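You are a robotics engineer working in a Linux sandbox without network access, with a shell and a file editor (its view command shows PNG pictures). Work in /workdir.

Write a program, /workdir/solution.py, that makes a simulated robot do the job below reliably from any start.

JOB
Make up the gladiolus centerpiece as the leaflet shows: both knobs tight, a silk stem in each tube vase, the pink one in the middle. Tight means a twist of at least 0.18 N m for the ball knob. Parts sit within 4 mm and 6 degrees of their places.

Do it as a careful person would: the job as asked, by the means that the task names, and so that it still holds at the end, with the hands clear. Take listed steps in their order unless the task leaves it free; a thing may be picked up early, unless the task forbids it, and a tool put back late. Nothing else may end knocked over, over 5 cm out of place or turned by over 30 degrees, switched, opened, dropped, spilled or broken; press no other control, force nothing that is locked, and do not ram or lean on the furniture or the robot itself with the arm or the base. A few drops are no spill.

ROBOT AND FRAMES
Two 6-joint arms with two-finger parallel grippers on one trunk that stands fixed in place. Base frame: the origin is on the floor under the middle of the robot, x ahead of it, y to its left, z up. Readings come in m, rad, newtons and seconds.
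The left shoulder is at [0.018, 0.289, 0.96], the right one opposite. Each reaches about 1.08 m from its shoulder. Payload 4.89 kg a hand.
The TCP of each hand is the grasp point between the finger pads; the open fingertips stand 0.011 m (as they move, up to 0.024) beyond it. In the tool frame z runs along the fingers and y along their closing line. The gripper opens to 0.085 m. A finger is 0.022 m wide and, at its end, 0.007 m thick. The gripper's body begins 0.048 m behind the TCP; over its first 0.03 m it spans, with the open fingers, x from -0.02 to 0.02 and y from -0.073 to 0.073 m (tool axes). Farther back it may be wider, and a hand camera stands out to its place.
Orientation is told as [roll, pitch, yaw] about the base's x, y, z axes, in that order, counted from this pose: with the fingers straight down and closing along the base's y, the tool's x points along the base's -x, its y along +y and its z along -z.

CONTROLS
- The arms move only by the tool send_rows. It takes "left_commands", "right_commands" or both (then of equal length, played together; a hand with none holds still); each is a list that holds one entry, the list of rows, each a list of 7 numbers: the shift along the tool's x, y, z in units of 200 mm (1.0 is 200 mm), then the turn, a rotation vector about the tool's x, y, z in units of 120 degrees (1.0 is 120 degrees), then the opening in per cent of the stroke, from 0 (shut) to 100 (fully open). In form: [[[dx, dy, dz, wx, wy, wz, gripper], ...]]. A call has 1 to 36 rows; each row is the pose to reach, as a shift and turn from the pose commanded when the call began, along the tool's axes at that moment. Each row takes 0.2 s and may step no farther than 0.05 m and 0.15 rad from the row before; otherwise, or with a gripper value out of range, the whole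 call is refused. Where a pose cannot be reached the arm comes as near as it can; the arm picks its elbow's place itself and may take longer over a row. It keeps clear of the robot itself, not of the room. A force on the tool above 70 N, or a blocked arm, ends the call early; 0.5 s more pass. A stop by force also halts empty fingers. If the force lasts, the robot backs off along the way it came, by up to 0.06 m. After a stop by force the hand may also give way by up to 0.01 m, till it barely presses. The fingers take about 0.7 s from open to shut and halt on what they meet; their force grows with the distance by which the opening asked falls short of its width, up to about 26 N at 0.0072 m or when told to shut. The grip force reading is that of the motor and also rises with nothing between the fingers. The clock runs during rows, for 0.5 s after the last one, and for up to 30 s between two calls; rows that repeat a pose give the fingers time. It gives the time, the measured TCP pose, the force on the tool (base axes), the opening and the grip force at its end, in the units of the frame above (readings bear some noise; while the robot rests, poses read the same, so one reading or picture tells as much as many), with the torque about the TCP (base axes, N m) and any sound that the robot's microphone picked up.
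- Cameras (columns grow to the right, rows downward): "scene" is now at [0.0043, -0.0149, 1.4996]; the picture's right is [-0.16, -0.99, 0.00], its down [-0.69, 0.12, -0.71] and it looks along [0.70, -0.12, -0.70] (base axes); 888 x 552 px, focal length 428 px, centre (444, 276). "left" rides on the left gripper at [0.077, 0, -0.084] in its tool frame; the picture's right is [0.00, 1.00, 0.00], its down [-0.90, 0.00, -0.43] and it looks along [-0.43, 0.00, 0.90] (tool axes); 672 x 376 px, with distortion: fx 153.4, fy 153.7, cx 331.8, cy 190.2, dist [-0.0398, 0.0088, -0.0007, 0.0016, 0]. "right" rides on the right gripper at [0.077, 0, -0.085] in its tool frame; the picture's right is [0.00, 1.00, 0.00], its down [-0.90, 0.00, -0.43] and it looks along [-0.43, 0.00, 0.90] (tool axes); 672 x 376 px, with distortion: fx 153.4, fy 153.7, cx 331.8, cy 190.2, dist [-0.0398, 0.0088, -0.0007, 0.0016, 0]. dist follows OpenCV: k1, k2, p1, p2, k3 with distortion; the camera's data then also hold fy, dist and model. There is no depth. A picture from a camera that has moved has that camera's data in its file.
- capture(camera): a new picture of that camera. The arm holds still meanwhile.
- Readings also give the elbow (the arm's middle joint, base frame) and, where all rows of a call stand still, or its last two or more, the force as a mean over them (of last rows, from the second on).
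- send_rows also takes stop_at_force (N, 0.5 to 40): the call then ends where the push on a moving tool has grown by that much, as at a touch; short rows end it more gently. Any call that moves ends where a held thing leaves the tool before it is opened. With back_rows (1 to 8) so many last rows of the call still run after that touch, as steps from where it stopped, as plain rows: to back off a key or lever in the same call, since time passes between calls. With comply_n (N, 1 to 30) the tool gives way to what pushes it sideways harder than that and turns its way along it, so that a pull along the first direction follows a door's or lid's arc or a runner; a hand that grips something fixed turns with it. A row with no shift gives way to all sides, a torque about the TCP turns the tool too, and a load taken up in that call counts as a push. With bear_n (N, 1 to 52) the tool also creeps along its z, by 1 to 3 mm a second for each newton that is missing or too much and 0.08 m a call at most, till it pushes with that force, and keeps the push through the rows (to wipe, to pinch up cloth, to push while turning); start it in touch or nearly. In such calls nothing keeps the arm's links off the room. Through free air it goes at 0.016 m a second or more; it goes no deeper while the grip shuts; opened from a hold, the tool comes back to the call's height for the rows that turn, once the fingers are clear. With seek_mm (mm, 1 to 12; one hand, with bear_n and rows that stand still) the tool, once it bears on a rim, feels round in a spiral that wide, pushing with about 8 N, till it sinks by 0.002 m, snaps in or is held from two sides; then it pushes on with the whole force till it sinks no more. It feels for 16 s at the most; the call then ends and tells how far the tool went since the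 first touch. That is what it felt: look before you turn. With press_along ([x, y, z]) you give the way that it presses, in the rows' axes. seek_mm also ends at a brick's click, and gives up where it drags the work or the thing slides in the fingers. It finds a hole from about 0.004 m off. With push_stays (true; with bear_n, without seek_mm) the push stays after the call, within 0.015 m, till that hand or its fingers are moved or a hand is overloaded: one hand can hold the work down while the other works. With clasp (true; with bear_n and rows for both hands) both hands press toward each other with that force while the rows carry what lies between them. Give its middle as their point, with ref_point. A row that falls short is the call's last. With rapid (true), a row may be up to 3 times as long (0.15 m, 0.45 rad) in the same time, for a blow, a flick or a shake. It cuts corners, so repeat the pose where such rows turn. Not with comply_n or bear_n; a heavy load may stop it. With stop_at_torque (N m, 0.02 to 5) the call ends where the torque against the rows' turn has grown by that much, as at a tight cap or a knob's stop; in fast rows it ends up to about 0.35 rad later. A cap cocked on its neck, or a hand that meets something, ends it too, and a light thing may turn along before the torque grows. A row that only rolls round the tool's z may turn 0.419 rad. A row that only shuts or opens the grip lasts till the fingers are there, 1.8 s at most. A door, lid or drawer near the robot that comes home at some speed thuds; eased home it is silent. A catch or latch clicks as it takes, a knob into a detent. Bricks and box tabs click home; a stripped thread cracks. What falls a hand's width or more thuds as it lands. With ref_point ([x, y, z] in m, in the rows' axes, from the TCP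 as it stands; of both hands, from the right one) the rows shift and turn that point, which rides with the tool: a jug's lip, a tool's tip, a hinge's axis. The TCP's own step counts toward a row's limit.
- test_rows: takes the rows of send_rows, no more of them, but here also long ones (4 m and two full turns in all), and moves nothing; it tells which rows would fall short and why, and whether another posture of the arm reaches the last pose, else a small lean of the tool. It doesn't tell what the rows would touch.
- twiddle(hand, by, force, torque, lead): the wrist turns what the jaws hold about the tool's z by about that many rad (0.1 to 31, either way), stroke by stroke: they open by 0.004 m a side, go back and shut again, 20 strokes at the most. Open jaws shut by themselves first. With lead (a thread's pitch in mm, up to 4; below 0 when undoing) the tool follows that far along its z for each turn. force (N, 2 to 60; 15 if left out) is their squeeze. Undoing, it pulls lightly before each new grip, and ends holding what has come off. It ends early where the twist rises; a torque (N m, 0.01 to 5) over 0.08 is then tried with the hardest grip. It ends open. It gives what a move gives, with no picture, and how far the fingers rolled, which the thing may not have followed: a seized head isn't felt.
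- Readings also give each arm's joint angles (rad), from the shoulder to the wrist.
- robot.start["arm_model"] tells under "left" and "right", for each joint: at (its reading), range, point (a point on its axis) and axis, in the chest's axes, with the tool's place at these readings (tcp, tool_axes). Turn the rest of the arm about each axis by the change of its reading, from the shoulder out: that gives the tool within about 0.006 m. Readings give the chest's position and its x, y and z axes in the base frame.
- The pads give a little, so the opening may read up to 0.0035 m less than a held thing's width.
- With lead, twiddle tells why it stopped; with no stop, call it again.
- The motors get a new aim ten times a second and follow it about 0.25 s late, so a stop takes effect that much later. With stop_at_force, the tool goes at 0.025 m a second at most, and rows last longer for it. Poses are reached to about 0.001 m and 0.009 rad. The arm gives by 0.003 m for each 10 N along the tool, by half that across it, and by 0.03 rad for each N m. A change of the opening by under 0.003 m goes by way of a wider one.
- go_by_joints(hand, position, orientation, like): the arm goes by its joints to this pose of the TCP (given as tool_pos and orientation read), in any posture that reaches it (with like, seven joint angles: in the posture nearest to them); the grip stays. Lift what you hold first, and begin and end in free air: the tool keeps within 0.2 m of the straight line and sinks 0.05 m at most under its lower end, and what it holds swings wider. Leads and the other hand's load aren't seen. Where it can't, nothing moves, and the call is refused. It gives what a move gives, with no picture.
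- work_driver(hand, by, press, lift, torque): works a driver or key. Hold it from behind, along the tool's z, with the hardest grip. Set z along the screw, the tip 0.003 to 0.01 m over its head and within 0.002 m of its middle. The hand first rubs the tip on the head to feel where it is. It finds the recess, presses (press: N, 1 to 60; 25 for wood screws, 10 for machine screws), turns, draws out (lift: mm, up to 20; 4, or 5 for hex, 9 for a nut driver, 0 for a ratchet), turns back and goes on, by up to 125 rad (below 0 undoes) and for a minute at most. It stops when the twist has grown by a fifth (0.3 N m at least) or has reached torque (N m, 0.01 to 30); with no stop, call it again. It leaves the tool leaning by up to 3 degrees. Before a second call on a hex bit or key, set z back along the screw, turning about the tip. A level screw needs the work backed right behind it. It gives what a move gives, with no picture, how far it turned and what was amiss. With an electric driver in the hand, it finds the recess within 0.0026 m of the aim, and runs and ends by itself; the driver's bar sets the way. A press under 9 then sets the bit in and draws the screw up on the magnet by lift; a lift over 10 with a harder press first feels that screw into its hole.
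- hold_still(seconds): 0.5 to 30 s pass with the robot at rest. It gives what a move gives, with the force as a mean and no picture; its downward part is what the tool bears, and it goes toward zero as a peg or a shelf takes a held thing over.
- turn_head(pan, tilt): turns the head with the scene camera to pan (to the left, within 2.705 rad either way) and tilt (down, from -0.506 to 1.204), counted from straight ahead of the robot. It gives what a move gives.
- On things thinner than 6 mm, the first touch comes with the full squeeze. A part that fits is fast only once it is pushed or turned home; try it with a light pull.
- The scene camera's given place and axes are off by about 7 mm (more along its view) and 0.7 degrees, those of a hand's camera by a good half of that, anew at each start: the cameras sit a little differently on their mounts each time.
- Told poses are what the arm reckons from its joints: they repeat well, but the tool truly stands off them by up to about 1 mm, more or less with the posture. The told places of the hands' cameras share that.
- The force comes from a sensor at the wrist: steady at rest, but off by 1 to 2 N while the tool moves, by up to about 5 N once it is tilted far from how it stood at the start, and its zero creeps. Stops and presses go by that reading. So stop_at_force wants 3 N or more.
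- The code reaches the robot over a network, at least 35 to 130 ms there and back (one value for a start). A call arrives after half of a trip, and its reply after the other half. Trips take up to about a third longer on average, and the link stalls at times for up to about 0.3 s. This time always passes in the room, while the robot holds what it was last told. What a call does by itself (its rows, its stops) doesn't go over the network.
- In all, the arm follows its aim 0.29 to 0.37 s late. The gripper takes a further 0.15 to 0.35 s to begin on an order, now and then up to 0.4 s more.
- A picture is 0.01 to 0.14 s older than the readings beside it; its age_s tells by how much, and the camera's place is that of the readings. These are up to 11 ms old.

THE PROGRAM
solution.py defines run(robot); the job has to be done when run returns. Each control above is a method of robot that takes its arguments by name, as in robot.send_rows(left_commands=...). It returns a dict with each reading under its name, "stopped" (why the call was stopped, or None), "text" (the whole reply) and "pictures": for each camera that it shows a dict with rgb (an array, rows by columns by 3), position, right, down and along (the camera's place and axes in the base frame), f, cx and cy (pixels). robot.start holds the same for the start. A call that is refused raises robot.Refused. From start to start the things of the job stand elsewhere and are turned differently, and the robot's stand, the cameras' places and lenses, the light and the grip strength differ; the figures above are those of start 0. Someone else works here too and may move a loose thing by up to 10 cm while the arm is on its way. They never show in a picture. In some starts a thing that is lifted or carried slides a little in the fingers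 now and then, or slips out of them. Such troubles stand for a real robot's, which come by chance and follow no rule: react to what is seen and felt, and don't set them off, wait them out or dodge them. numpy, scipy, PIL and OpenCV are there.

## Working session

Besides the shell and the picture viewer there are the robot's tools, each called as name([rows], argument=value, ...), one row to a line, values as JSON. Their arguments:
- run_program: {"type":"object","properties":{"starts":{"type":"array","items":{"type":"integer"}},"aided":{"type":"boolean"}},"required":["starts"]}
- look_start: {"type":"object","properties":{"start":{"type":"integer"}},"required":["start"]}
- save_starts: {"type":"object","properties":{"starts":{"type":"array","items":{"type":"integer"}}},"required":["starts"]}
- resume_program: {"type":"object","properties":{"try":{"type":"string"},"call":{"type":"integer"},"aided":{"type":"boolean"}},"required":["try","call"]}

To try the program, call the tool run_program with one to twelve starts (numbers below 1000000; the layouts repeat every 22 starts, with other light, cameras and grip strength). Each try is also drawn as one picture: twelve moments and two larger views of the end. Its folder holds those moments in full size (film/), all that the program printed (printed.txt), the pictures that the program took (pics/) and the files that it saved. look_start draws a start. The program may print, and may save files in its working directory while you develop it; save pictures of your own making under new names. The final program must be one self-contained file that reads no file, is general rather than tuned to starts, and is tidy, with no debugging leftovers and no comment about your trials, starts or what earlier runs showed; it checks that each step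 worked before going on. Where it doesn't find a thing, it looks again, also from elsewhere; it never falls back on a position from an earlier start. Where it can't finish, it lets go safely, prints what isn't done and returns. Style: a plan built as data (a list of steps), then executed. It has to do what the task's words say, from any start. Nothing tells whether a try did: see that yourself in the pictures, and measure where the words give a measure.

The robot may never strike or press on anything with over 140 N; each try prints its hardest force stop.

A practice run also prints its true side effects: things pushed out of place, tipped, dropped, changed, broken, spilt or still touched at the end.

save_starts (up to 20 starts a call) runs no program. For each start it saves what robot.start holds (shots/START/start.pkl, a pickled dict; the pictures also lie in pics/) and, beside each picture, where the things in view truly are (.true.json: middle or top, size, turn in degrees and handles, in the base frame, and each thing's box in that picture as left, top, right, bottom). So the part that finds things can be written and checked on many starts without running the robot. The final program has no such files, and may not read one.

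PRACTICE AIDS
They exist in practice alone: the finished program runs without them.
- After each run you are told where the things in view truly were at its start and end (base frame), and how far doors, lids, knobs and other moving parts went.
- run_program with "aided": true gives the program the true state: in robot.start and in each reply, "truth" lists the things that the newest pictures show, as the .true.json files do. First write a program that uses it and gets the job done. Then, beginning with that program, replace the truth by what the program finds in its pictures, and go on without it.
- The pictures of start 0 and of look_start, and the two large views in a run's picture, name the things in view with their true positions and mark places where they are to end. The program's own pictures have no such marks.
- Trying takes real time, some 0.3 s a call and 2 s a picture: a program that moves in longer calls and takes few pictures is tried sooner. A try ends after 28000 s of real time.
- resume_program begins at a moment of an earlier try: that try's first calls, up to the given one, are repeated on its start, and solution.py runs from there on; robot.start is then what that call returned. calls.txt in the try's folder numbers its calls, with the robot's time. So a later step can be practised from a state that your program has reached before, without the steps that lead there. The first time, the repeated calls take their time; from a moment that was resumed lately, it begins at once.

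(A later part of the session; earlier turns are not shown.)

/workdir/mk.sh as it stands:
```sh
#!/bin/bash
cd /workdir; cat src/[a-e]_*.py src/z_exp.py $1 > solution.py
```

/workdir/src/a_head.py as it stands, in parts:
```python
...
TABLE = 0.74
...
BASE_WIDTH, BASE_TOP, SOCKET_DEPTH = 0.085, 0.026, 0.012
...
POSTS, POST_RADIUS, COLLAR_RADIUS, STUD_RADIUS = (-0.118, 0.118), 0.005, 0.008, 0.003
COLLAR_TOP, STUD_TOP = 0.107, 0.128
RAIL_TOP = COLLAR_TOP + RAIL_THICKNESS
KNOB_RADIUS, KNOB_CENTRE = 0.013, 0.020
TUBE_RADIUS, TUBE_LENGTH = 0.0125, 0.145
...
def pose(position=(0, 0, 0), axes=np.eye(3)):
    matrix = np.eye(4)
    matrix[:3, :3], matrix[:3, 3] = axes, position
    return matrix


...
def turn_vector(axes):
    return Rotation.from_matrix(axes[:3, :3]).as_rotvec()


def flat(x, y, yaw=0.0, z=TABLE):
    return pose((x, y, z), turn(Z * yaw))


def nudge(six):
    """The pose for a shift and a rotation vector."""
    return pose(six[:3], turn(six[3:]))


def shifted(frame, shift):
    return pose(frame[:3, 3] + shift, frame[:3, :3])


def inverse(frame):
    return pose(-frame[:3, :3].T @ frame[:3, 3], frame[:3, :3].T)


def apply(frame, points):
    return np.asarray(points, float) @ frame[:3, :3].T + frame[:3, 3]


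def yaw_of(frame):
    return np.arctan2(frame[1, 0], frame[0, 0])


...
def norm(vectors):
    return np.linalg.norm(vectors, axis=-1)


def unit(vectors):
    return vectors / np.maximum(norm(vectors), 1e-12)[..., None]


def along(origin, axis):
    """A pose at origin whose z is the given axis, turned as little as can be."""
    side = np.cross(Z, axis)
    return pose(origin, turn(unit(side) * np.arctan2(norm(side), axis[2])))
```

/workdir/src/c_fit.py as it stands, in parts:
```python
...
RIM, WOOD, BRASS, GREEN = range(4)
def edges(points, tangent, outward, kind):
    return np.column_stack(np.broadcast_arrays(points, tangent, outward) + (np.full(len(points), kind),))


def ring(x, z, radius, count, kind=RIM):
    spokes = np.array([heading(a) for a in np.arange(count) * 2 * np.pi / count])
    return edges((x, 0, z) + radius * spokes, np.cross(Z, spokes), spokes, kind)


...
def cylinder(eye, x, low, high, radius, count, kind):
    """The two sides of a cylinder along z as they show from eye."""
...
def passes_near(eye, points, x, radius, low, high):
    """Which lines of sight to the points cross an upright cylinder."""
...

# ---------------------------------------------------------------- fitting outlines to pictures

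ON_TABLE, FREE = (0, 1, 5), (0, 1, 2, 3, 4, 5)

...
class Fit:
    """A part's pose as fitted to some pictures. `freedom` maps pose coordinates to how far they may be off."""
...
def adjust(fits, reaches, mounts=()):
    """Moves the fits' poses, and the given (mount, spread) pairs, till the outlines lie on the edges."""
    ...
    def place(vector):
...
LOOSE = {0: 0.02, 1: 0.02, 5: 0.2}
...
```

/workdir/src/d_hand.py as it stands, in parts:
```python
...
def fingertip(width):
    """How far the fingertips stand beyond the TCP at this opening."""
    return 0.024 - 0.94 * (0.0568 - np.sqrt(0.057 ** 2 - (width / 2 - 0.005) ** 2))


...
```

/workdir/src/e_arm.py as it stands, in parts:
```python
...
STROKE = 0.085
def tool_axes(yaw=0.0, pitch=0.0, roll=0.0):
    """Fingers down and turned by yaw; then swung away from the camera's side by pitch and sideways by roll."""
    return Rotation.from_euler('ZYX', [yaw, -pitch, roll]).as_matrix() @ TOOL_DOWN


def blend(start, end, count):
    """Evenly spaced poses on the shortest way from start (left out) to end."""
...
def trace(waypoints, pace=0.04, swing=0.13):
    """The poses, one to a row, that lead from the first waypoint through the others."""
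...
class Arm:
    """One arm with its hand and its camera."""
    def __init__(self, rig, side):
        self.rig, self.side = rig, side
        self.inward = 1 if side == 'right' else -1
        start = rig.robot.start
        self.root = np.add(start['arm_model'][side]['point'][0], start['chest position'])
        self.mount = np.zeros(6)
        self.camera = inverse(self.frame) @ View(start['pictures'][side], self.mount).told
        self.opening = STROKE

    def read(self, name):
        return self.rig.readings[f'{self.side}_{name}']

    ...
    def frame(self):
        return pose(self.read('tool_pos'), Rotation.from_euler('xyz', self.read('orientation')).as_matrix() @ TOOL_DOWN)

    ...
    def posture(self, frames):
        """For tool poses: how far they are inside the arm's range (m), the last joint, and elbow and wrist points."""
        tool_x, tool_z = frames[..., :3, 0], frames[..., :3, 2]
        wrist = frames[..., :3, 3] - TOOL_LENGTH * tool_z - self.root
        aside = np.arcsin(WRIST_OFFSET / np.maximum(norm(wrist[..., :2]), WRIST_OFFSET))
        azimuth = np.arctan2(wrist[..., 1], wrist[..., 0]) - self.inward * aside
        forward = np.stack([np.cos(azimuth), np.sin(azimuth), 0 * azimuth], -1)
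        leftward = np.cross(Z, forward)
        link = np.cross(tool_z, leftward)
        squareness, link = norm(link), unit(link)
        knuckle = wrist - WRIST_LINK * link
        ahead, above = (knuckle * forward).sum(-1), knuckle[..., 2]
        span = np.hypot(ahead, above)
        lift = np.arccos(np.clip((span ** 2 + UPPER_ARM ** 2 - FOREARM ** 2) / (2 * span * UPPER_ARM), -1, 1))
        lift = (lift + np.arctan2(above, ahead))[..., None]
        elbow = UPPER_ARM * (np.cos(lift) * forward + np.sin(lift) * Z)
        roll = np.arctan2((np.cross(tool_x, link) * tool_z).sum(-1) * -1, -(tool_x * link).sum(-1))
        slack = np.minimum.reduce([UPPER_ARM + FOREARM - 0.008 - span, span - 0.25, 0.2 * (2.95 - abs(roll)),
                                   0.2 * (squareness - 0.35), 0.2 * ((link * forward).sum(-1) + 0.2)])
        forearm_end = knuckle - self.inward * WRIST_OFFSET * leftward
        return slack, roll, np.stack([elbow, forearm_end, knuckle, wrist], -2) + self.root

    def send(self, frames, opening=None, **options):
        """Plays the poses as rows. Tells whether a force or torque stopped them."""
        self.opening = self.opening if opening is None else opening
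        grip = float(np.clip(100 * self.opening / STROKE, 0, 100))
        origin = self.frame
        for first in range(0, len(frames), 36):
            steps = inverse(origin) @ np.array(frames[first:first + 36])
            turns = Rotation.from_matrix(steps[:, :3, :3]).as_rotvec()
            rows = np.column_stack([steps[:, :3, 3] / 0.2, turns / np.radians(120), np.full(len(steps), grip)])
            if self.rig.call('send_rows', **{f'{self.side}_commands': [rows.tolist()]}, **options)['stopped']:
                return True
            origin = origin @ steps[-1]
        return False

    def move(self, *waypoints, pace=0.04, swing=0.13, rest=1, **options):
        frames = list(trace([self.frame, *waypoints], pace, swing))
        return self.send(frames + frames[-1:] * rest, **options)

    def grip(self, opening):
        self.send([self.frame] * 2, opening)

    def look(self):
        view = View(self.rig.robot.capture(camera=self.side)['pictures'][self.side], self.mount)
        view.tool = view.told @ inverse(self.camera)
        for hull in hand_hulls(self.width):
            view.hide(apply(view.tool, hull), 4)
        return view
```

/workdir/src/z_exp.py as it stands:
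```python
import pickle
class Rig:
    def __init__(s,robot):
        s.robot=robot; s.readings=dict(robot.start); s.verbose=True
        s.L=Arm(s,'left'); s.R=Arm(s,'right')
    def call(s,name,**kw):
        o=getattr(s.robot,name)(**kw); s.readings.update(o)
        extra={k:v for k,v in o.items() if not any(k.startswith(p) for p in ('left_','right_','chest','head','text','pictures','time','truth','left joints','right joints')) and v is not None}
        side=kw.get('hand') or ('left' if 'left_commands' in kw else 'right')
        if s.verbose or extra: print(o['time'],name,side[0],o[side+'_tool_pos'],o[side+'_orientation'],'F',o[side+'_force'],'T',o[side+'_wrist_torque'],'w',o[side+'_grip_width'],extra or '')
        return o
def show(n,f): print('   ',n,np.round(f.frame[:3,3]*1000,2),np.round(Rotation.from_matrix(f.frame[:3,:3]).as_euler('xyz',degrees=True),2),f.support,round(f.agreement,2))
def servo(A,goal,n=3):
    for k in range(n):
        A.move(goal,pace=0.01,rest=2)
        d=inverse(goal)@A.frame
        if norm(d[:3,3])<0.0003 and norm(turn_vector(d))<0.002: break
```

View /workdir/runs/006_start1/film.png

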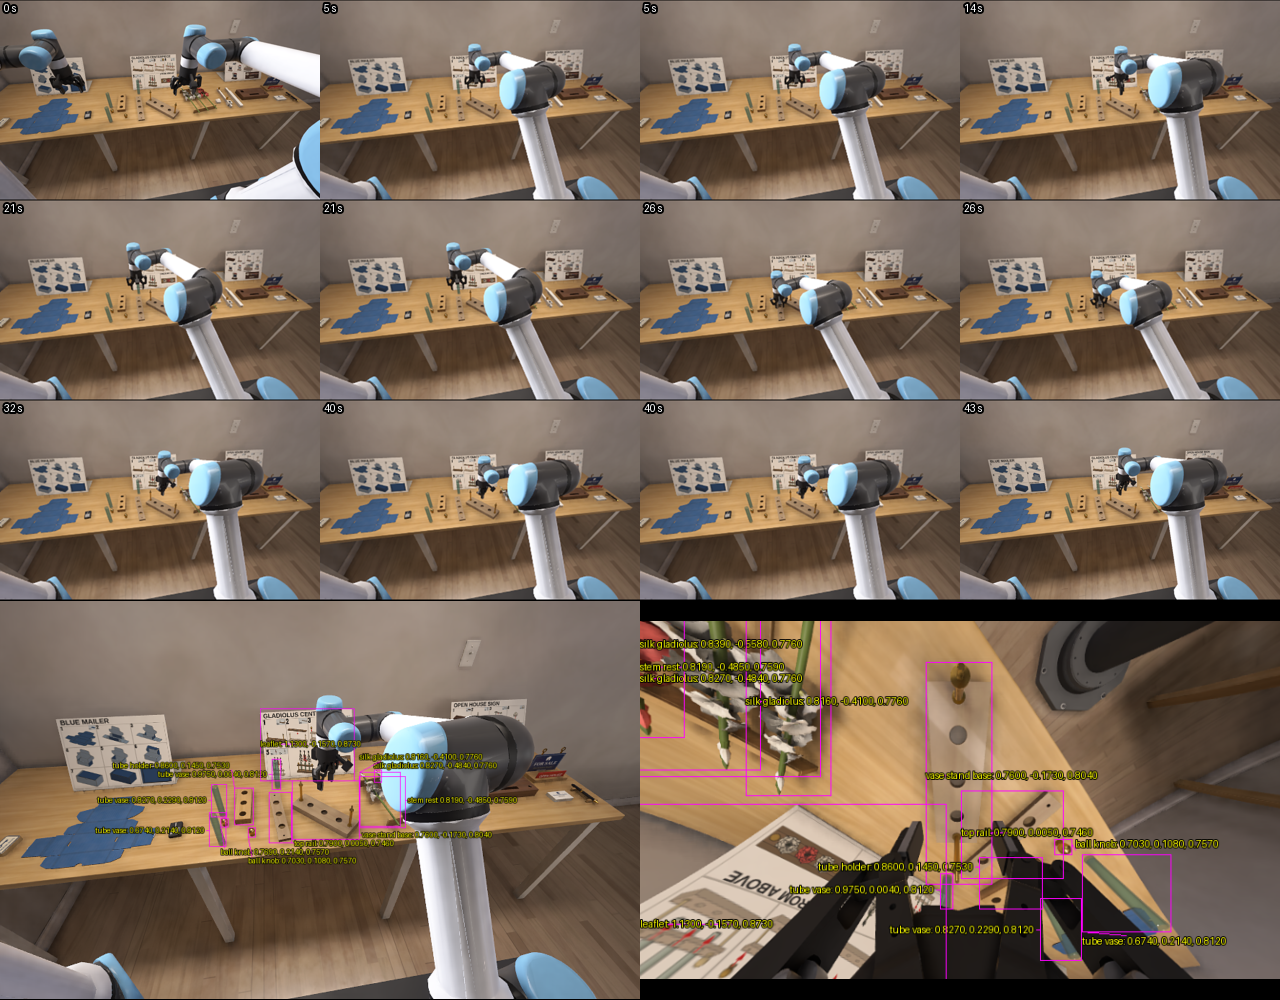

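```bash
cd /workdir; python3 - <<'E'
s=open('src/e_arm.py').read()
s=s.replace("        self.opening = STROKE\n\n","        self.opening = STROKE\n        self.aim = self.frame\n\n")
a=s.index("        origin = self.frame\n"); b=s.index("    def look(")
s=s[:a]+'''        for first in range(0, len(frames), 36):
            steps = inverse(self.aim) @ np.array(frames[first:first + 36])
            turns = Rotation.from_matrix(steps[:, :3, :3]).as_rotvec()
            rows = np.column_stack([steps[:, :3, 3] / 0.2, turns / np.radians(120), np.full(len(steps), grip)])
            reply = self.rig.call('send_rows', **{f'{self.side}_commands': [rows.tolist()]}, **options)
            self.aim = self.aim @ steps[-1]
            if reply['stopped'] or 'commanded pose' in reply['text'] or 'bear_n' in options:
                self.aim = self.frame
                return True
        return False

    def move(self, *waypoints, pace=0.04, swing=0.13, rest=1, **options):
        frames = list(trace([self.aim, *waypoints], pace, swing))
        return self.send(frames + frames[-1:] * rest, **options)

    def grip(self, opening):
        self.send([self.aim] * 2, opening)

'''+s[b:]
s=s.replace("np.arctan2((np.cross(tool_x, link) * tool_z).sum(-1) * -1,","np.arctan2((np.cross(tool_x, link) * tool_z).sum(-1),")
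open('src/e_arm.py','w').write(s)
E
cat > e1.py <<'E'
def err(A,T):
    d=inverse(T)@A.frame; return np.round(np.r_[d[:3,3],turn_vector(d)]*1000,1)
def run(robot):
    g=Rig(robot); L,R=g.L,g.R; g.verbose=False
    L.move(pose([0.45,0.6,1.15],tool_axes()))
    for yaw in (0.3,0.8):
        T=pose([0.76,-0.17,0.93],tool_axes(yaw))
        for name,off in (('none',[0,0,-0.01,0,0,0]),('yaw',[0,0,-0.005,0,0,0.03]),('all',[0.002,0.002,-0.005,0.02,0.02,0.03])):
            aim=T.copy()
            for k in range(4):
                R.move(aim@nudge(np.array(off)),aim,rest=3); e=err(R,T); print(name,e)
                aim=aim@nudge(-e/1000)
    for rest in (0,1,2,4,8):
        R.move(T@nudge(np.array([0.02,0.02,-0.02,0.1,0.1,0.2])),T,rest=rest); print(rest,err(R,T))
    R.move(shifted(T,-0.02*Z),pace=0.002); print('down',err(R,shifted(T,-0.02*Z)))
    R.move(pose([0.76,-0.17,1.0],tool_axes(0)))
    g.verbose=True
    R.move(pose([0.98,-0.17,1.0],tool_axes(0))); print(g.readings['text'][:400],g.readings['stopped'])
E
./mk.sh e1.py
```

```text
(no output)
```

run_program(starts=[1])

```text
start 1: the program ran to its end; ended at 62 s after 33 calls; force stops 0; side effects: none; picture: runs/007_start1/film.png
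truly, at the start (base frame, m): vase stand base middle [0.76, -0.173, 0.804], turned 44.0 degrees; top rail middle [0.79, 0.003, 0.746], turned 3.0 degrees; tube vase middle [0.674, 0.214, 0.812], turned 87.0 degrees; silk gladiolus middle [0.827, -0.484, 0.776], turned -81.0 degrees; tube vase middle [0.827, 0.229, 0.812], turned 173.0 degrees; silk gladiolus middle [0.839, -0.558, 0.776], turned -81.0 degrees; tube vase middle [0.975, 0.004, 0.812], turned -166.0 degrees; silk gladiolus middle [0.816, -0.41, 0.776], turned -81.0 degrees; ball knob middle [0.769, 0.214, 0.757], turned -154.0 degrees; ball knob middle [0.703, 0.108, 0.757], turned -91.0 degrees; garage door remote middle [0.76, 0.39, 0.748], turned 7.0 degrees; blue mailer right inner wall middle [0.745, 0.493, 0.741], turned to -0.0 degrees (shut 90.0, open 0.0); blue mailer right wall top middle [0.745, 0.525, 0.741], turned to -0.0 degrees (shut 90.0, open 0.0); blue mailer right front ear middle [0.671, 0.57, 0.741], turned to -0.0 degrees (shut 90.0, open 0.0); blue mailer right outer wall middle [0.745, 0.557, 0.741], turned to -0.0 degrees (shut 90.0, open 0.0); tube holder middle [0.86, 0.145, 0.753], turned -90.0 degrees
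truly, at the end (base frame, m): vase stand base middle [0.76, -0.173, 0.804], turned 44.0 degrees; top rail middle [0.79, 0.003, 0.746], turned 3.0 degrees; tube vase middle [0.674, 0.214, 0.812], turned 87.0 degrees; silk gladiolus middle [0.827, -0.484, 0.776], turned -81.0 degrees; tube vase middle [0.827, 0.229, 0.812], turned 173.0 degrees; silk gladiolus middle [0.839, -0.558, 0.776], turned -81.0 degrees; tube vase middle [0.975, 0.004, 0.812], turned -166.0 degrees; silk gladiolus middle [0.816, -0.41, 0.776], turned -81.0 degrees; ball knob middle [0.769, 0.214, 0.757], turned -154.0 degrees; ball knob middle [0.703, 0.108, 0.757], turned -91.0 degrees; leaflet middle [1.13, -0.157, 0.873], turned -90.0 degrees; tube holder middle [0.86, 0.145, 0.753], turned -90.0 degrees; stem rest middle [0.819, -0.485, 0.759], turned -81.0 degrees
truly, parts that move: blue mailer right inner wall turns from 90 (shut) to 0 (open) degrees: -0 at the start, -0 to -0 on the way, -0 at the end; blue mailer right wall top turns from 90 (shut) to 0 (open) degrees: -0 at the start, -0 to -0 on the way, -0 at the end; blue mailer right front ear turns from 90 (shut) to 0 (open) degrees: -0 at the start, -0 to -0 on the way, -0 at the end; blue mailer right outer wall turns from 90 (shut) to 0 (open) degrees: -0 at the start, -0 to -0 on the way, -0 at the end
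none [-0.1 -0.1 -0.1  2.  -2.   7. ]
none [ 0.  0.  0.  2. -2. -2.]
none [-0.3  0.1 -0.3 -2.   5.  -2. ]
none [ 0.3  0.1  0.3  2.  -2.  -2. ]
yaw [-0.6 -0.2  0.   2.  -2.   3. ]
yaw [ 0.3  0.3 -0.2  2.   0.   0. ]
yaw [0.  0.  0.1 2.  2.  2. ]
yaw [ 0.1 -0.2 -0.1 -5.  -3.  -4. ]
all [-0.3 -0.6 -0.2  2.  -2.   3. ]
all [-0.1  1.   0.1  0.   5.  -2. ]
all [ 0.4 -0.3  0.   0.  -4.   2. ]
all [-0.3  0.1 -0.1 -4.   2.   2. ]
none [-0.2  0.1 -0.2  0.  -5.   1. ]
none [-0.4  0.1  0.2  5.   4.   1. ]
none [ 0.6 -0.4  0.  -7.   0.  -0. ]
none [-0.5 -0.1 -0.4  5.   2.  -0. ]
yaw [-0.4 -0.1 -0.7  2.  -4.   1. ]
yaw [-0.1  0.1  0.6  0.  -2.   2. ]
yaw [ 0.6 -0.3 -0.4 -5.   7.   1. ]
yaw [-0.2  0.4  0.8  4.  -0.  -1. ]
all [-0.4 -0.1 -0.1  4.  -0.  -1. ]
all [ 0.2 -0.4 -0.3 -4.  -5.   2. ]
all [-0.2  0.5  0.5  3.   5.  -1. ]
all [ 0.1  0.3 -0.3  0.   0.  -3. ]
0 [-0.6  0.4 -0.9  3.   0.   4. ]
1 [ 0.1 -0.2 -0.1  5.   2.   1. ]
2 [-0.1 -0.4 -0.3  2.  -2.  -1. ]
4 [-0.2 -0.1 -0.2  5.   2.  -3. ]
8 [-0.3 -0.1 -0.6  3.  -2.  -1. ]
down [-0.6 -0.1  0.   3.  -2.  -1. ]
61.6 send_rows r [0.9014, -0.1702, 1.0012] [-0.002, -0.005, -0.002] F [0.1, 0.5, 0.0] T [-0.08, 0.04, -0.01] w 0.0851 {'right hand out of reach, approached as far as the arm can': 'row 4 (row 4: joint 3 at its end (1 is at the shoulder); short by 0.005 m and 0.0 rad)'}
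time: 61.6
left_tool_pos: [0.4492, 0.6003, 1.1497]
left_orientation: [0.0, -0.002, 0.0]
left_force: [0.2, -0.1, -0.1]
left_wrist_torque: [0.0, 0.05, 0.01]
left_grip_width: 0.0851
left_grip_force: 0.0
left_joint angles: [-0.75, -0.199, 0.0, 1.731, 1.532, 1.571, -0.752]
left_elbow: [0.0031, 0.357, 1.377]
right_tool_pos: [0.9014, -0.1702, 1.0012]
right_orientation: [-0.002, -0.005, -0.002]
right_forc None
```

```bash
cd /workdir; sed -i "s/or 'commanded pose' in reply\['text'\]/or 'out of reach' in reply['text']/" src/e_arm.py
cat > e1.py <<'E'
HELD={0:.01,1:.003,2:.005,3:.01,4:.05,5:.02}
def run(robot):
    g=Rig(robot); L,R=g.L,g.R; g.verbose=False
    L.move(pose([0.45,0.6,1.15],tool_axes()))
    R.mount[:]=[0.00007,0.00136,0.0006,-0.00375,-0.0037,0.0051]
    R.move(pose([0.8,-0.1,0.95],tool_axes())); V=[R.look()]
    b=adjust([Fit(flat(.76,-.173,np.radians(44)),base_outline,V,LOOSE)],(4,3,2,1.5)); rf=flat(.79,.003,np.radians(3))
    for k in range(3):
        G=rf@pose((0,0,0.002+fingertip(0.046)),tool_axes())
        R.move(shifted(G,0.15*Z),opening=0.065)
        r=adjust([Fit(rf,rail_outline,[R.look()],LOOSE)],(15,12,9,6,4,3,2,1.5)); show('r',r); rf=r.frame
        G=rf@pose((0,0,0.002+fingertip(0.046)),tool_axes())
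        R.move(shifted(G,0.03*Z)); R.move(G,pace=0.01); R.grip(0); print(R.read('grip_force'))
        held=inverse(R.frame)@rf
        if not R.move(shifted(G,0.18*Z),pace=0.02): break
    g.verbose=True
    tgt=b.frame@pose((0,0,STUD_TOP+0.004))
    R.move(shifted(tgt@inverse(held),0.03*Z)); R.move(tgt@inverse(held),rest=2)
    v=R.look(); h=adjust([Fit(v.tool@held,rail_outline,[v],HELD)],(4,3,2,1.5)); show('held',h)
    held=inverse(v.tool)@h.frame
    print('held',held.round(6).tolist()); print('base',b.frame.round(6).tolist())
    R.move(tgt@inverse(held),rest=2)
    v=R.look(); h=adjust([Fit(v.tool@held,rail_outline,[v],HELD)],(4,3,2,1.5)); show('held',h); show('b',b)
    R.move(shifted(R.aim,-0.027*Z),pace=0.002,stop_at_force=5)
    R.look()
    R.grip(0.06); R.move(shifted(R.frame,0.05*Z)); R.look()
E
./mk.sh e1.py
```

```text
(no output)
```

run_program(starts=[1])

```text
start 1: the program ran to its end; ended at 25 s after 19 calls; force stops 0; side effects: none; picture: runs/008_start1/film.png
truly, at the start (base frame, m): vase stand base middle [0.76, -0.173, 0.804], turned 44.0 degrees; top rail middle [0.79, 0.003, 0.746], turned 3.0 degrees; tube vase middle [0.674, 0.214, 0.812], turned 87.0 degrees; silk gladiolus middle [0.827, -0.484, 0.776], turned -81.0 degrees; tube vase middle [0.827, 0.229, 0.812], turned 173.0 degrees; silk gladiolus middle [0.839, -0.558, 0.776], turned -81.0 degrees; tube vase middle [0.975, 0.004, 0.812], turned -166.0 degrees; silk gladiolus middle [0.816, -0.41, 0.776], turned -81.0 degrees; ball knob middle [0.769, 0.214, 0.757], turned -154.0 degrees; ball knob middle [0.703, 0.108, 0.757], turned -91.0 degrees; garage door remote middle [0.76, 0.39, 0.748], turned 7.0 degrees; blue mailer right inner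 wall middle [0.745, 0.493, 0.741], turned to -0.0 degrees (shut 90.0, open 0.0); blue mailer right wall top middle [0.745, 0.525, 0.741], turned to -0.0 degrees (shut 90.0, open 0.0); blue mailer right front ear middle [0.671, 0.57, 0.741], turned to -0.0 degrees (shut 90.0, open 0.0); blue mailer right outer wall middle [0.745, 0.557, 0.741], turned to -0.0 degrees (shut 90.0, open 0.0); tube holder middle [0.86, 0.145, 0.753], turned -90.0 degrees
truly, at the end (base frame, m): vase stand base middle [0.761, -0.173, 0.804], turned 45.0 degrees; top rail middle [0.761, -0.173, 0.854], turned 45.0 degrees; tube vase middle [0.674, 0.214, 0.812], turned 87.0 degrees; silk gladiolus middle [0.827, -0.484, 0.776], turned -81.0 degrees; tube vase middle [0.827, 0.229, 0.812], turned 173.0 degrees; silk gladiolus middle [0.839, -0.558, 0.776], turned -81.0 degrees; tube vase middle [0.975, 0.004, 0.812], turned -166.0 degrees; silk gladiolus middle [0.816, -0.41, 0.776], turned -81.0 degrees; ball knob middle [0.769, 0.214, 0.757], turned -154.0 degrees; ball knob middle [0.703, 0.108, 0.757], turned -91.0 degrees; stem rest middle [0.819, -0.485, 0.759], turned -81.0 degrees; leaflet middle [1.13, -0.157, 0.873], turned -90.0 degrees; tube holder middle [0.86, 0.145, 0.753], turned -90.0 degrees
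truly, parts that move: blue mailer right inner wall turns from 90 (shut) to 0 (open) degrees: -0 at the start, -0 to -0 on the way, -0 at the end; blue mailer right wall top turns from 90 (shut) to 0 (open) degrees: -0 at the start, -0 to -0 on the way, -0 at the end; blue mailer right front ear turns from 90 (shut) to 0 (open) degrees: -0 at the start, -0 to -0 on the way, -0 at the end; blue mailer right outer wall turns from 90 (shut) to 0 (open) degrees: -0 at the start, -0 to -0 on the way, -0 at the end
    r [789.74   3.53 740.  ] [0.   0.   3.38] 208 1.0
33.7
17.7 send_rows r [0.7617, -0.1717, 0.9249] [-0.002, -0.002, 0.771] F [0.0, 0.2, -0.6] T [-0.04, 0.02, 0.0] w 0.046 
19.0 send_rows r [0.7619, -0.172, 0.8953] [-0.002, -0.002, 0.771] F [-0.2, 0.1, 0.1] T [-0.02, -0.03, 0.02] w 0.046 
    held [ 761.85 -171.83  872.54] [2.000e-02 1.000e-02 4.434e+01] 84 0.8
held [[-0.999996, 0.002138, -0.001814, 0.000222], [0.002141, 0.999996, -0.002008, 0.000446], [0.00181, -0.002012, -0.999996, 0.023186], [0.0, 0.0, 0.0, 1.0]]
base [[0.712618, -0.701552, 0.0, 0.760718], [0.701552, 0.712618, 0.0, -0.172201], [0.0, 0.0, 1.0, 0.74], [0.0, 0.0, 0.0, 1.0]]
20.3 send_rows r [0.7618, -0.172, 0.8954] [-0.002, -0.002, 0.771] F [-0.3, 0.0, 0.0] T [-0.01, -0.05, 0.02] w 0.046 
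    held [ 761.85 -171.84  872.56] [ 2.000e-02 -0.000e+00  4.433e+01] 87 0.83
    b [ 760.72 -172.2   740.  ] [ 0.    0.   44.55] 218 0.97
22.1 send_rows r [0.7616, -0.1726, 0.8896] [-0.001, -0.008, 0.771] F [0.1, 0.2, -0.3] T [-0.05, 0.03, 0.01] w 0.046 {'stopped': "stopped in row 6 (right hand): the force on the tool changed by as much as was asked; the commanded pose now lies on the row's line, as far along as the tool got", 'stopped in row 6 (right hand)': "the force on the tool changed by as much as was asked; the commanded pose now lies on the row's line, as far along as the tool got"}
23.7 send_rows r [0.7616, -0.1725, 0.8896] [-0.007, -0.002, 0.773] F [0.1, -0.3, 0.2] T [0.04, 0.01, 0.01] w 0.06 
24.9 send_rows r [0.7614, -0.1721, 0.9396] [-0.007, -0.002, 0.773] F [-0.2, 0.5, 0.0] T [-0.08, -0.02, 0.0] w 0.06
```

```bash
cd /workdir; cat runs/008_start1/calls.txt | tail -10; python3 -c "
import cv2,glob,numpy as np
f=sorted(glob.glob('runs/008_start1/pics/*right.png'))[-3:]
im=[cv2.resize(cv2.imread(x)[:330,210:460],None,fx=2,fy=2,interpolation=cv2.INTER_CUBIC) for x in f]; cv2.imwrite('v/a.png',np.hstack(im))"
cat > e1.py <<'E'
HELD={0:.01,1:.003,2:.005,3:.01,4:.05,5:.02}
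def settle(A,goal,n=4):
    for k in range(n):
        A.move(goal,pace=0.01,rest=2)
        d=inverse(goal)@A.frame
        if norm(d[:3,3])<0.0004 and abs(turn_vector(d)[2])<0.003: break
        A.aim=blend(A.aim,A.frame,3)[1]
    return np.round(np.r_[d[:3,3],turn_vector(d)]*1000,1)
def run(robot):
    g=Rig(robot); L,R=g.L,g.R; g.verbose=False; R.opening=0
    held=np.array([[-0.999996, 0.002138, -0.001814, 0.000222], [0.002141, 0.999996, -0.002008, 0.000446], [0.00181, -0.002012, -0.999996, 0.023186], [0.0, 0.0, 0.0, 1.0]])
    B=np.array([[0.712618, -0.701552, 0.0, 0.760718], [0.701552, 0.712618, 0.0, -0.172201], [0.0, 0.0, 1.0, 0.74], [0.0, 0.0, 0.0, 1.0]])
    for off in ([0,0,0],[.7,0,0],[0,.7,0],[0,0,6],[1.4,0,0],[0,-1.4,0],[0,0,-12],[2.2,0,0],[0,0,0]):
        T=B@flat(off[0]/1000,off[1]/1000,off[2]/1000,STUD_TOP+0.002)@inverse(held)
        e=settle(R,T)
        R.move(shifted(R.aim,-0.026*Z),pace=0.002,stop_at_force=10)
        d=inverse(B)@R.frame@held
        print(off,e,'->',np.round(d[:3,3]*1000,1),round(yaw_of(d)*1000,1),R.force,R.read('wrist_torque'))
        R.move(shifted(R.aim,(T[2,3]-R.aim[2,3]+0.002)*Z),pace=0.004)
E
./mk.sh e1.py
```

```text
10 17.7 s send_rows
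11 19.0 s send_rows
12 19.1 s capture
13 20.3 s send_rows
14 20.4 s capture
15 22.1 s send_rows
16 22.2 s capture
17 23.7 s send_rows
18 24.9 s send_rows
19 25.0 s capture
```

View /workdir/v/a.png

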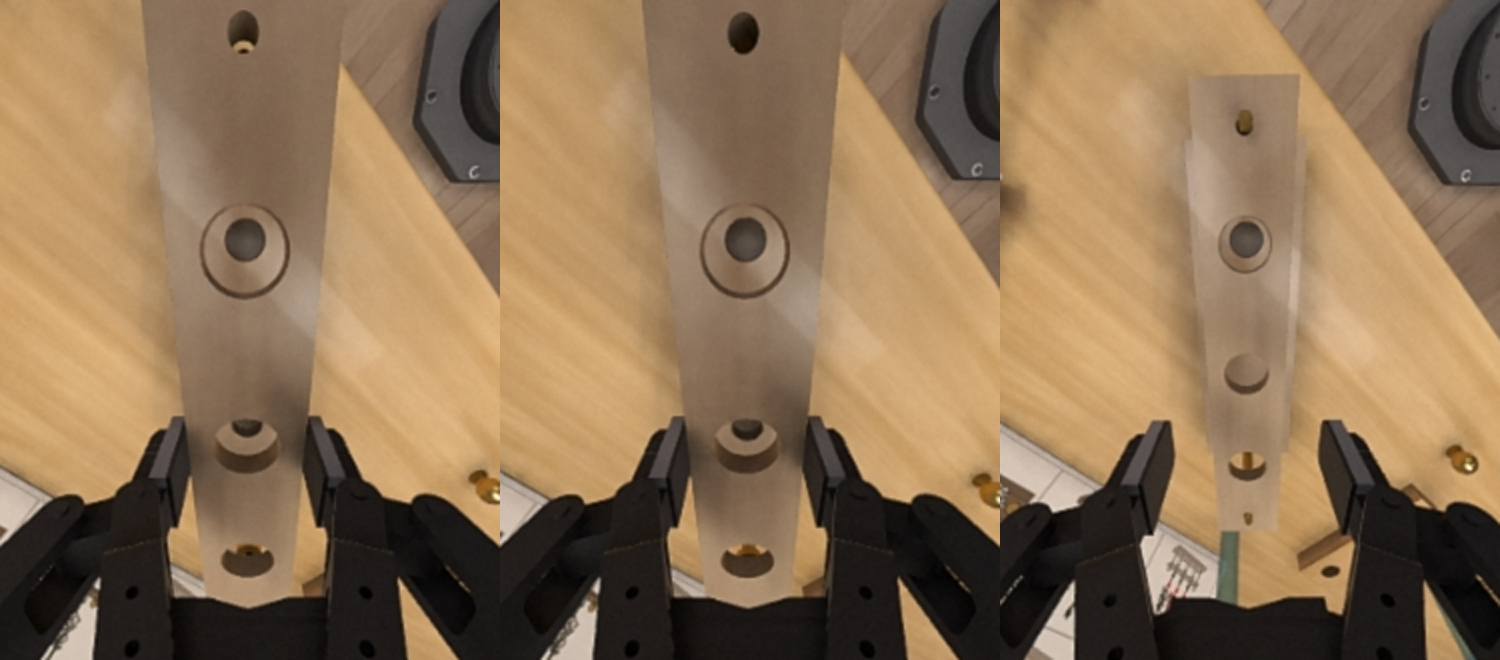

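resume_program(try="008_start1", call=13)

```text
start 1: the program crashed; ended at 20 s after 0 calls; force stops 0; side effects: vases rail is still touched; picture: runs/009_start1/film.png
truly, at the start (base frame, m): vase stand base middle [0.76, -0.173, 0.804], turned 44.0 degrees; top rail middle [0.79, 0.003, 0.746], turned 3.0 degrees; tube vase middle [0.674, 0.214, 0.812], turned 87.0 degrees; silk gladiolus middle [0.827, -0.484, 0.776], turned -81.0 degrees; tube vase middle [0.827, 0.229, 0.812], turned 173.0 degrees; silk gladiolus middle [0.839, -0.558, 0.776], turned -81.0 degrees; tube vase middle [0.975, 0.004, 0.812], turned -166.0 degrees; silk gladiolus middle [0.816, -0.41, 0.776], turned -81.0 degrees; ball knob middle [0.769, 0.214, 0.757], turned -154.0 degrees; ball knob middle [0.703, 0.108, 0.757], turned -91.0 degrees; garage door remote middle [0.76, 0.39, 0.748], turned 7.0 degrees; blue mailer right inner wall middle [0.745, 0.493, 0.741], turned to -0.0 degrees (shut 90.0, open 0.0); blue mailer right wall top middle [0.745, 0.525, 0.741], turned to -0.0 degrees (shut 90.0, open 0.0); blue mailer right front ear middle [0.671, 0.57, 0.741], turned to -0.0 degrees (shut 90.0, open 0.0); blue mailer right outer wall middle [0.745, 0.557, 0.741], turned to -0.0 degrees (shut 90.0, open 0.0); tube holder middle [0.86, 0.145, 0.753], turned -90.0 degrees
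truly, at the end (base frame, m): vase stand base middle [0.76, -0.173, 0.804], turned 44.0 degrees; top rail middle [0.762, -0.173, 0.878], turned 44.0 degrees; tube vase middle [0.674, 0.214, 0.812], turned 87.0 degrees; silk gladiolus middle [0.827, -0.484, 0.776], turned -81.0 degrees; tube vase middle [0.827, 0.229, 0.812], turned 173.0 degrees; silk gladiolus middle [0.839, -0.558, 0.776], turned -81.0 degrees; tube vase middle [0.975, 0.004, 0.812], turned -166.0 degrees; silk gladiolus middle [0.816, -0.41, 0.776], turned -81.0 degrees; ball knob middle [0.769, 0.214, 0.757], turned -154.0 degrees; ball knob middle [0.703, 0.108, 0.757], turned -91.0 degrees; stem rest middle [0.819, -0.485, 0.759], turned -81.0 degrees; tube holder middle [0.86, 0.145, 0.753], turned -90.0 degrees; leaflet middle [1.13, -0.157, 0.873], turned -90.0 degrees
truly, parts that move: blue mailer right inner wall turns from 90 (shut) to 0 (open) degrees: -0 at the start, -0 to -0 on the way, -0 at the end; blue mailer right wall top turns from 90 (shut) to 0 (open) degrees: -0 at the start, -0 to -0 on the way, -0 at the end; blue mailer right front ear turns from 90 (shut) to 0 (open) degrees: -0 at the start, -0 to -0 on the way, -0 at the end; blue mailer right outer wall turns from 90 (shut) to 0 (open) degrees: -0 at the start, -0 to -0 on the way, -0 at the end
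Traceback (most recent call last):
  File "solution.py", line 471, in run
    g=Rig(robot); L,R=g.L,g.R; g.verbose=False; R.opening=0
  File "solution.py", line 449, in __init__
    s.L=Arm(s,'left'); s.R=Arm(s,'right')
        ~~~^^^^^^^^^^
  File "solution.py", line 374, in __init__
    self.camera = inverse(self.frame) @ View(start['pictures'][side], self.mount).told
                                             ~~~~~~~~~~~~~~~~~^^^^^^
KeyError: 'left'
```

```bash
cd /workdir; python3 - <<'E'
s=open('src/z_exp.py').read()
s=s.replace("        s.L=Arm(s,'left')","""        for side in ('left','right'):
            if side not in robot.start['pictures']: robot.start['pictures'][side]=robot.capture(camera=side)['pictures'][side]
        s.L=Arm(s,'left')""")
open('src/z_exp.py','w').write(s)
E
./mk.sh e1.py
```

```text
(no output)
```

resume_program(try="008_start1", call=13)

```text
start 1: the program ran to its end; ended at 108 s after 55 calls; force stops 0; side effects: vases rail is still touched; picture: runs/010_start1/film.png
truly, at the start (base frame, m): vase stand base middle [0.76, -0.173, 0.804], turned 44.0 degrees; top rail middle [0.79, 0.003, 0.746], turned 3.0 degrees; tube vase middle [0.674, 0.214, 0.812], turned 87.0 degrees; silk gladiolus middle [0.827, -0.484, 0.776], turned -81.0 degrees; tube vase middle [0.827, 0.229, 0.812], turned 173.0 degrees; silk gladiolus middle [0.839, -0.558, 0.776], turned -81.0 degrees; tube vase middle [0.975, 0.004, 0.812], turned -166.0 degrees; silk gladiolus middle [0.816, -0.41, 0.776], turned -81.0 degrees; ball knob middle [0.769, 0.214, 0.757], turned -154.0 degrees; ball knob middle [0.703, 0.108, 0.757], turned -91.0 degrees; garage door remote middle [0.76, 0.39, 0.748], turned 7.0 degrees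; blue mailer right inner wall middle [0.745, 0.493, 0.741], turned to -0.0 degrees (shut 90.0, open 0.0); blue mailer right wall top middle [0.745, 0.525, 0.741], turned to -0.0 degrees (shut 90.0, open 0.0); blue mailer right front ear middle [0.671, 0.57, 0.741], turned to -0.0 degrees (shut 90.0, open 0.0); blue mailer right outer wall middle [0.745, 0.557, 0.741], turned to -0.0 degrees (shut 90.0, open 0.0); tube holder middle [0.86, 0.145, 0.753], turned -90.0 degrees
truly, at the end (base frame, m): vase stand base middle [0.763, -0.171, 0.804], turned 45.0 degrees; top rail middle [0.761, -0.174, 0.878], turned 45.0 degrees; tube vase middle [0.674, 0.214, 0.812], turned 87.0 degrees; silk gladiolus middle [0.827, -0.484, 0.776], turned -81.0 degrees; tube vase middle [0.827, 0.229, 0.812], turned 173.0 degrees; silk gladiolus middle [0.839, -0.558, 0.776], turned -81.0 degrees; tube vase middle [0.975, 0.004, 0.812], turned -166.0 degrees; silk gladiolus middle [0.816, -0.41, 0.776], turned -81.0 degrees; ball knob middle [0.769, 0.214, 0.757], turned -154.0 degrees; ball knob middle [0.703, 0.108, 0.757], turned -91.0 degrees; stem rest middle [0.819, -0.485, 0.759], turned -81.0 degrees; tube holder middle [0.86, 0.145, 0.753], turned -90.0 degrees; leaflet middle [1.13, -0.157, 0.873], turned -90.0 degrees
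truly, parts that move: blue mailer right inner wall turns from 90 (shut) to 0 (open) degrees: -0 at the start, -0 to -0 on the way, -0 at the end; blue mailer right wall top turns from 90 (shut) to 0 (open) degrees: -0 at the start, -0 to -0 on the way, -0 at the end; blue mailer right front ear turns from 90 (shut) to 0 (open) degrees: -0 at the start, -0 to -0 on the way, -0 at the end; blue mailer right outer wall turns from 90 (shut) to 0 (open) degrees: -0 at the start, -0 to -0 on the way, -0 at the end
 [ 0.2 -0.4  0.1 -2.  -0.2  1.4] -> [ -0.    0.3 108.3] 11.6 [-2.4 -1.1  7. ] [0.22, -0.17, 0.07]
71.3 send_rows r [0.7618, -0.1718, 0.8908] [-0.007, -0.004, 0.778] F [-1.6, -1.0, 0.5] T [0.06, -0.11, 0.01] w 0.046 {'stopped': "stopped in row 6 (right hand): the force on the tool changed by as much as was asked; the commanded pose now lies on the row's line, as far along as the tool got", 'stopped in row 6 (right hand)': "the force on the tool changed by as much as was asked; the commanded pose now lies on the row's line, as far along as the tool got"}
[1.4, 0, 0] [ 0.   0.   0.5  5.  -0.2 -2.6] -> [  0.9  -0.2 127.6] 2.6 [-1.6 -1.   0.5] [0.06, -0.11, 0.01]
78.0 send_rows r [0.7624, -0.1736, 0.8915] [-0.007, -0.004, 0.778] F [0.6, 0.8, 0.0] T [-0.05, 0.0, 0.0] w 0.046 {'stopped': "stopped in row 6 (right hand): the force on the tool changed by as much as was asked; the commanded pose now lies on the row's line, as far along as the tool got", 'stopped in row 6 (right hand)': "the force on the tool changed by as much as was asked; the commanded pose now lies on the row's line, as far along as the tool got"}
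[0, -1.4, 0] [-0.  -0.2 -0.3  5.  -0.2 -2.6] -> [ 1.000e-01 -1.900e+00  1.283e+02] 2.6 [0.6 0.8 0. ] [-0.05, 0.0, 0.0]
86.7 send_rows r [0.7613, -0.1731, 0.8814] [-0.002, -0.005, 0.77] F [-0.4, -0.7, -0.5] T [0.02, 0.02, -0.02] w 0.046 {'stopped': "stopped in row 10 (right hand): the force on the tool changed by as much as was asked; the commanded pose now lies on the row's line, as far along as the tool got", 'stopped in row 10 (right hand)': "the force on the tool changed by as much as was asked; the commanded pose now lies on the row's line, as far along as the tool got"}
[0, 0, -12] [ 0.4  0.5  0.1  5.  -0.2  2.4] -> [ -0.3  -0.6 118.2] -5.4 [-0.4 -0.7 -0.5] [0.02, 0.02, -0.02]
[2.2, 0, 0] [-0.2 -0.3  0.8 -0.   1.8 -2.6] -> [ 2.400e+00 -1.000e-01  1.076e+02] 4.6 [0.  0.4 8. ] [-0.25, 0.26, 0.02]
106.2 send_rows r [0.7607, -0.1728, 0.8905] [-0.002, 0.004, 0.78] F [-1.4, 0.1, 1.9] T [-0.14, 0.05, 0.01] w 0.046 {'stopped': "stopped in row 5 (right hand): the force on the tool changed by as much as was asked; the commanded pose now lies on the row's line, as far along as the tool got", 'stopped in row 5 (right hand)': "the force on the tool changed by as much as was asked; the commanded pose now lies on the row's line, as far along as the tool got"}
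[0, 0, 0] [ 0.4 -0.1 -0.1 -0.  -0.2 -4.6] -> [ -0.7  -0.  127.3] 4.6 [-1.4  0.1  1.9] [-0.14, 0.05, 0.01]
```

```bash
cd /workdir; grep -e '->' runs/010_start1/printed.txt; python3 - <<'E'
s=open('src/z_exp.py').read()
s=s.replace("'left joints','right joints'))","'left joints','right joints','stopped in'))").replace("extra or '')","str(extra)[:230] if extra else '')")
open('src/z_exp.py','w').write(s)
E
```

```text
[0, 0, 0] [-0.   0.8  0.3  0.  -0.2  4.4] -> [-1.000e-01  5.000e-01  1.084e+02] -4.4 [ 0.4  0.3 -0.1] [-0.01, 0.03, 0.01]
[0.7, 0, 0] [-0.1  1.1  0.2 -2.  -0.2  3.4] -> [  0.4   0.4 108.2] -3.4 [-0.7  0.2  3.4] [-0.2, 0.11, -0.08]
[0, 0.7, 0] [ 0.2  0.6  0.1 -2.  -0.2  3.4] -> [ -0.2   1.2 108.1] -3.4 [ 0.2 -0.1 -0.1] [0.14, -0.17, 0.09]
[0, 0, 6] [ 0.2 -0.4  0.1 -2.  -0.2  1.4] -> [ -0.    0.3 108.3] 11.6 [-2.4 -1.1  7. ] [0.22, -0.17, 0.07]
[1.4, 0, 0] [ 0.   0.   0.5  5.  -0.2 -2.6] -> [  0.9  -0.2 127.6] 2.6 [-1.6 -1.   0.5] [0.06, -0.11, 0.01]
[0, -1.4, 0] [-0.  -0.2 -0.3  5.  -0.2 -2.6] -> [ 1.000e-01 -1.900e+00  1.283e+02] 2.6 [0.6 0.8 0. ] [-0.05, 0.0, 0.0]
[0, 0, -12] [ 0.4  0.5  0.1  5.  -0.2  2.4] -> [ -0.3  -0.6 118.2] -5.4 [-0.4 -0.7 -0.5] [0.02, 0.02, -0.02]
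[2.2, 0, 0] [-0.2 -0.3  0.8 -0.   1.8 -2.6] -> [ 2.400e+00 -1.000e-01  1.076e+02] 4.6 [0.  0.4 8. ] [-0.25, 0.26, 0.02]
[0, 0, 0] [ 0.4 -0.1 -0.1 -0.  -0.2 -4.6] -> [ -0.7  -0.  127.3] 4.6 [-1.4  0.1  1.9] [-0.14, 0.05, 0.01]
```

```bash
cd /workdir; sed -i 's/COLLAR_TOP, STUD_TOP = 0.107, 0.128/COLLAR_TOP, STUD_TOP = 0.108, 0.128/' src/a_head.py
python3 - <<'E'
s=open('src/c_fit.py').read()
s=s.replace('''

# ---------------------------------------------------------------- fitting''','''

def knob_outline(eye):
    centre = KNOB_CENTRE * Z
    share = KNOB_RADIUS / norm(eye - centre)
    facing = along(centre, unit(eye - centre))
    circle = ring(0, KNOB_RADIUS * share, KNOB_RADIUS * np.sqrt(1 - share ** 2), 36, BRASS)
    ball = edges(apply(facing, circle[:, :3]), circle[:, 3:6] @ facing[:3, :3].T, circle[:, 6:9] @ facing[:3, :3].T, BRASS)
    return ball[~passes_near(eye, eye + 2 * (ball[:, :3] - eye), 0, 0.009, 0, 0.01)]


def tube_outline(eye):
    return cylinder(eye, 0, 0.008, TUBE_LENGTH - 0.004, TUBE_RADIUS, 36, GREEN)


# ---------------------------------------------------------------- fitting''',1)
open('src/c_fit.py','w').write(s)
E
cat >> src/z_exp.py <<'E'
def settle(A,goal,n=4):
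    for k in range(n):
        A.move(goal,pace=0.01,rest=2)
        d=inverse(goal)@A.frame
        if norm(d[:3,3])<0.0005: break
        A.aim=blend(A.aim,A.frame,3)[1]
    return np.round(np.r_[d[:3,3],turn_vector(d)]*1000,1)
MOUNT1=[0.00007,0.00136,0.0006,-0.00375,-0.0037,0.0051]
E
cat > e2.py <<'E'
def run(robot):
    g=Rig(robot); L,R=g.L,g.R; g.verbose=False; R.opening=0.05; R.mount[:]=MOUNT1
    R.move(shifted(R.aim,0.03*Z))
    rf=flat(.7607,-.1722,np.radians(44.55),TABLE+COLLAR_TOP)
    r=adjust([Fit(rf,rail_outline,[R.look()],LOOSE)],(4,3,2,1.5)); show('rail',r); B=shifted(r.frame,-COLLAR_TOP*Z)
    for K,post,y0 in (((.703,.108),-0.118,0.5),((.769,.214),0.118,1.3)):
        kf=flat(*K)
        R.move(pose((K[0],K[1]-0.03,0.97),tool_axes(y0)),opening=0.045)
        if post>0: R.move(pose((K[0],K[1]-0.04,0.93),tool_axes(y0))); R.look(); break
        R.move(pose((K[0],K[1],0.82),tool_axes(y0)))
        k=adjust([Fit(kf,knob_outline,[R.look()],{0:.01,1:.01})],(4,3,2,1.5)); show('knob',k)
        G=pose(k.frame[:3,3]+(KNOB_CENTRE+0.010)*Z,tool_axes(y0))
        print(settle(R,G)); R.grip(0); print(R.width)
        held=inverse(R.frame)@k.frame
        R.move(shifted(G,0.18*Z),pace=0.03)
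        tgt=pose(apply(B,(post,0,STUD_TOP+0.002)))
        R.move(shifted(tgt@inverse(held),0.03*Z)); 
        v=R.look(); h=adjust([Fit(v.tool@held,knob_outline,[v],{0:.003,1:.003,2:.001})],(4,3,2,1.5)); show('held',h); print((inverse(v.tool)@h.frame)[:3,3],held[:3,3])
        print(settle(R,tgt@inverse(held)))
        g.verbose=True
        R.move(shifted(R.aim,-0.012*Z),pace=0.001,stop_at_force=4)
        print('knob at',apply(inverse(B)@R.frame@held,(0,0,0)))
        R.look()
        for i in range(4):
            o=g.call('twiddle',hand='right',by=31,force=15,torque=0.25,lead=1.0); print(o['text'][:600] if i==0 else '')
            if 'rose' in o['text'] or 'twist' in o['text']: break
        R.aim=R.frame; R.opening=0.045; R.look()
        R.move(shifted(R.aim,0.06*Z)); R.look()
        break
E
./mk.sh e2.py
```

```text
(no output)
```

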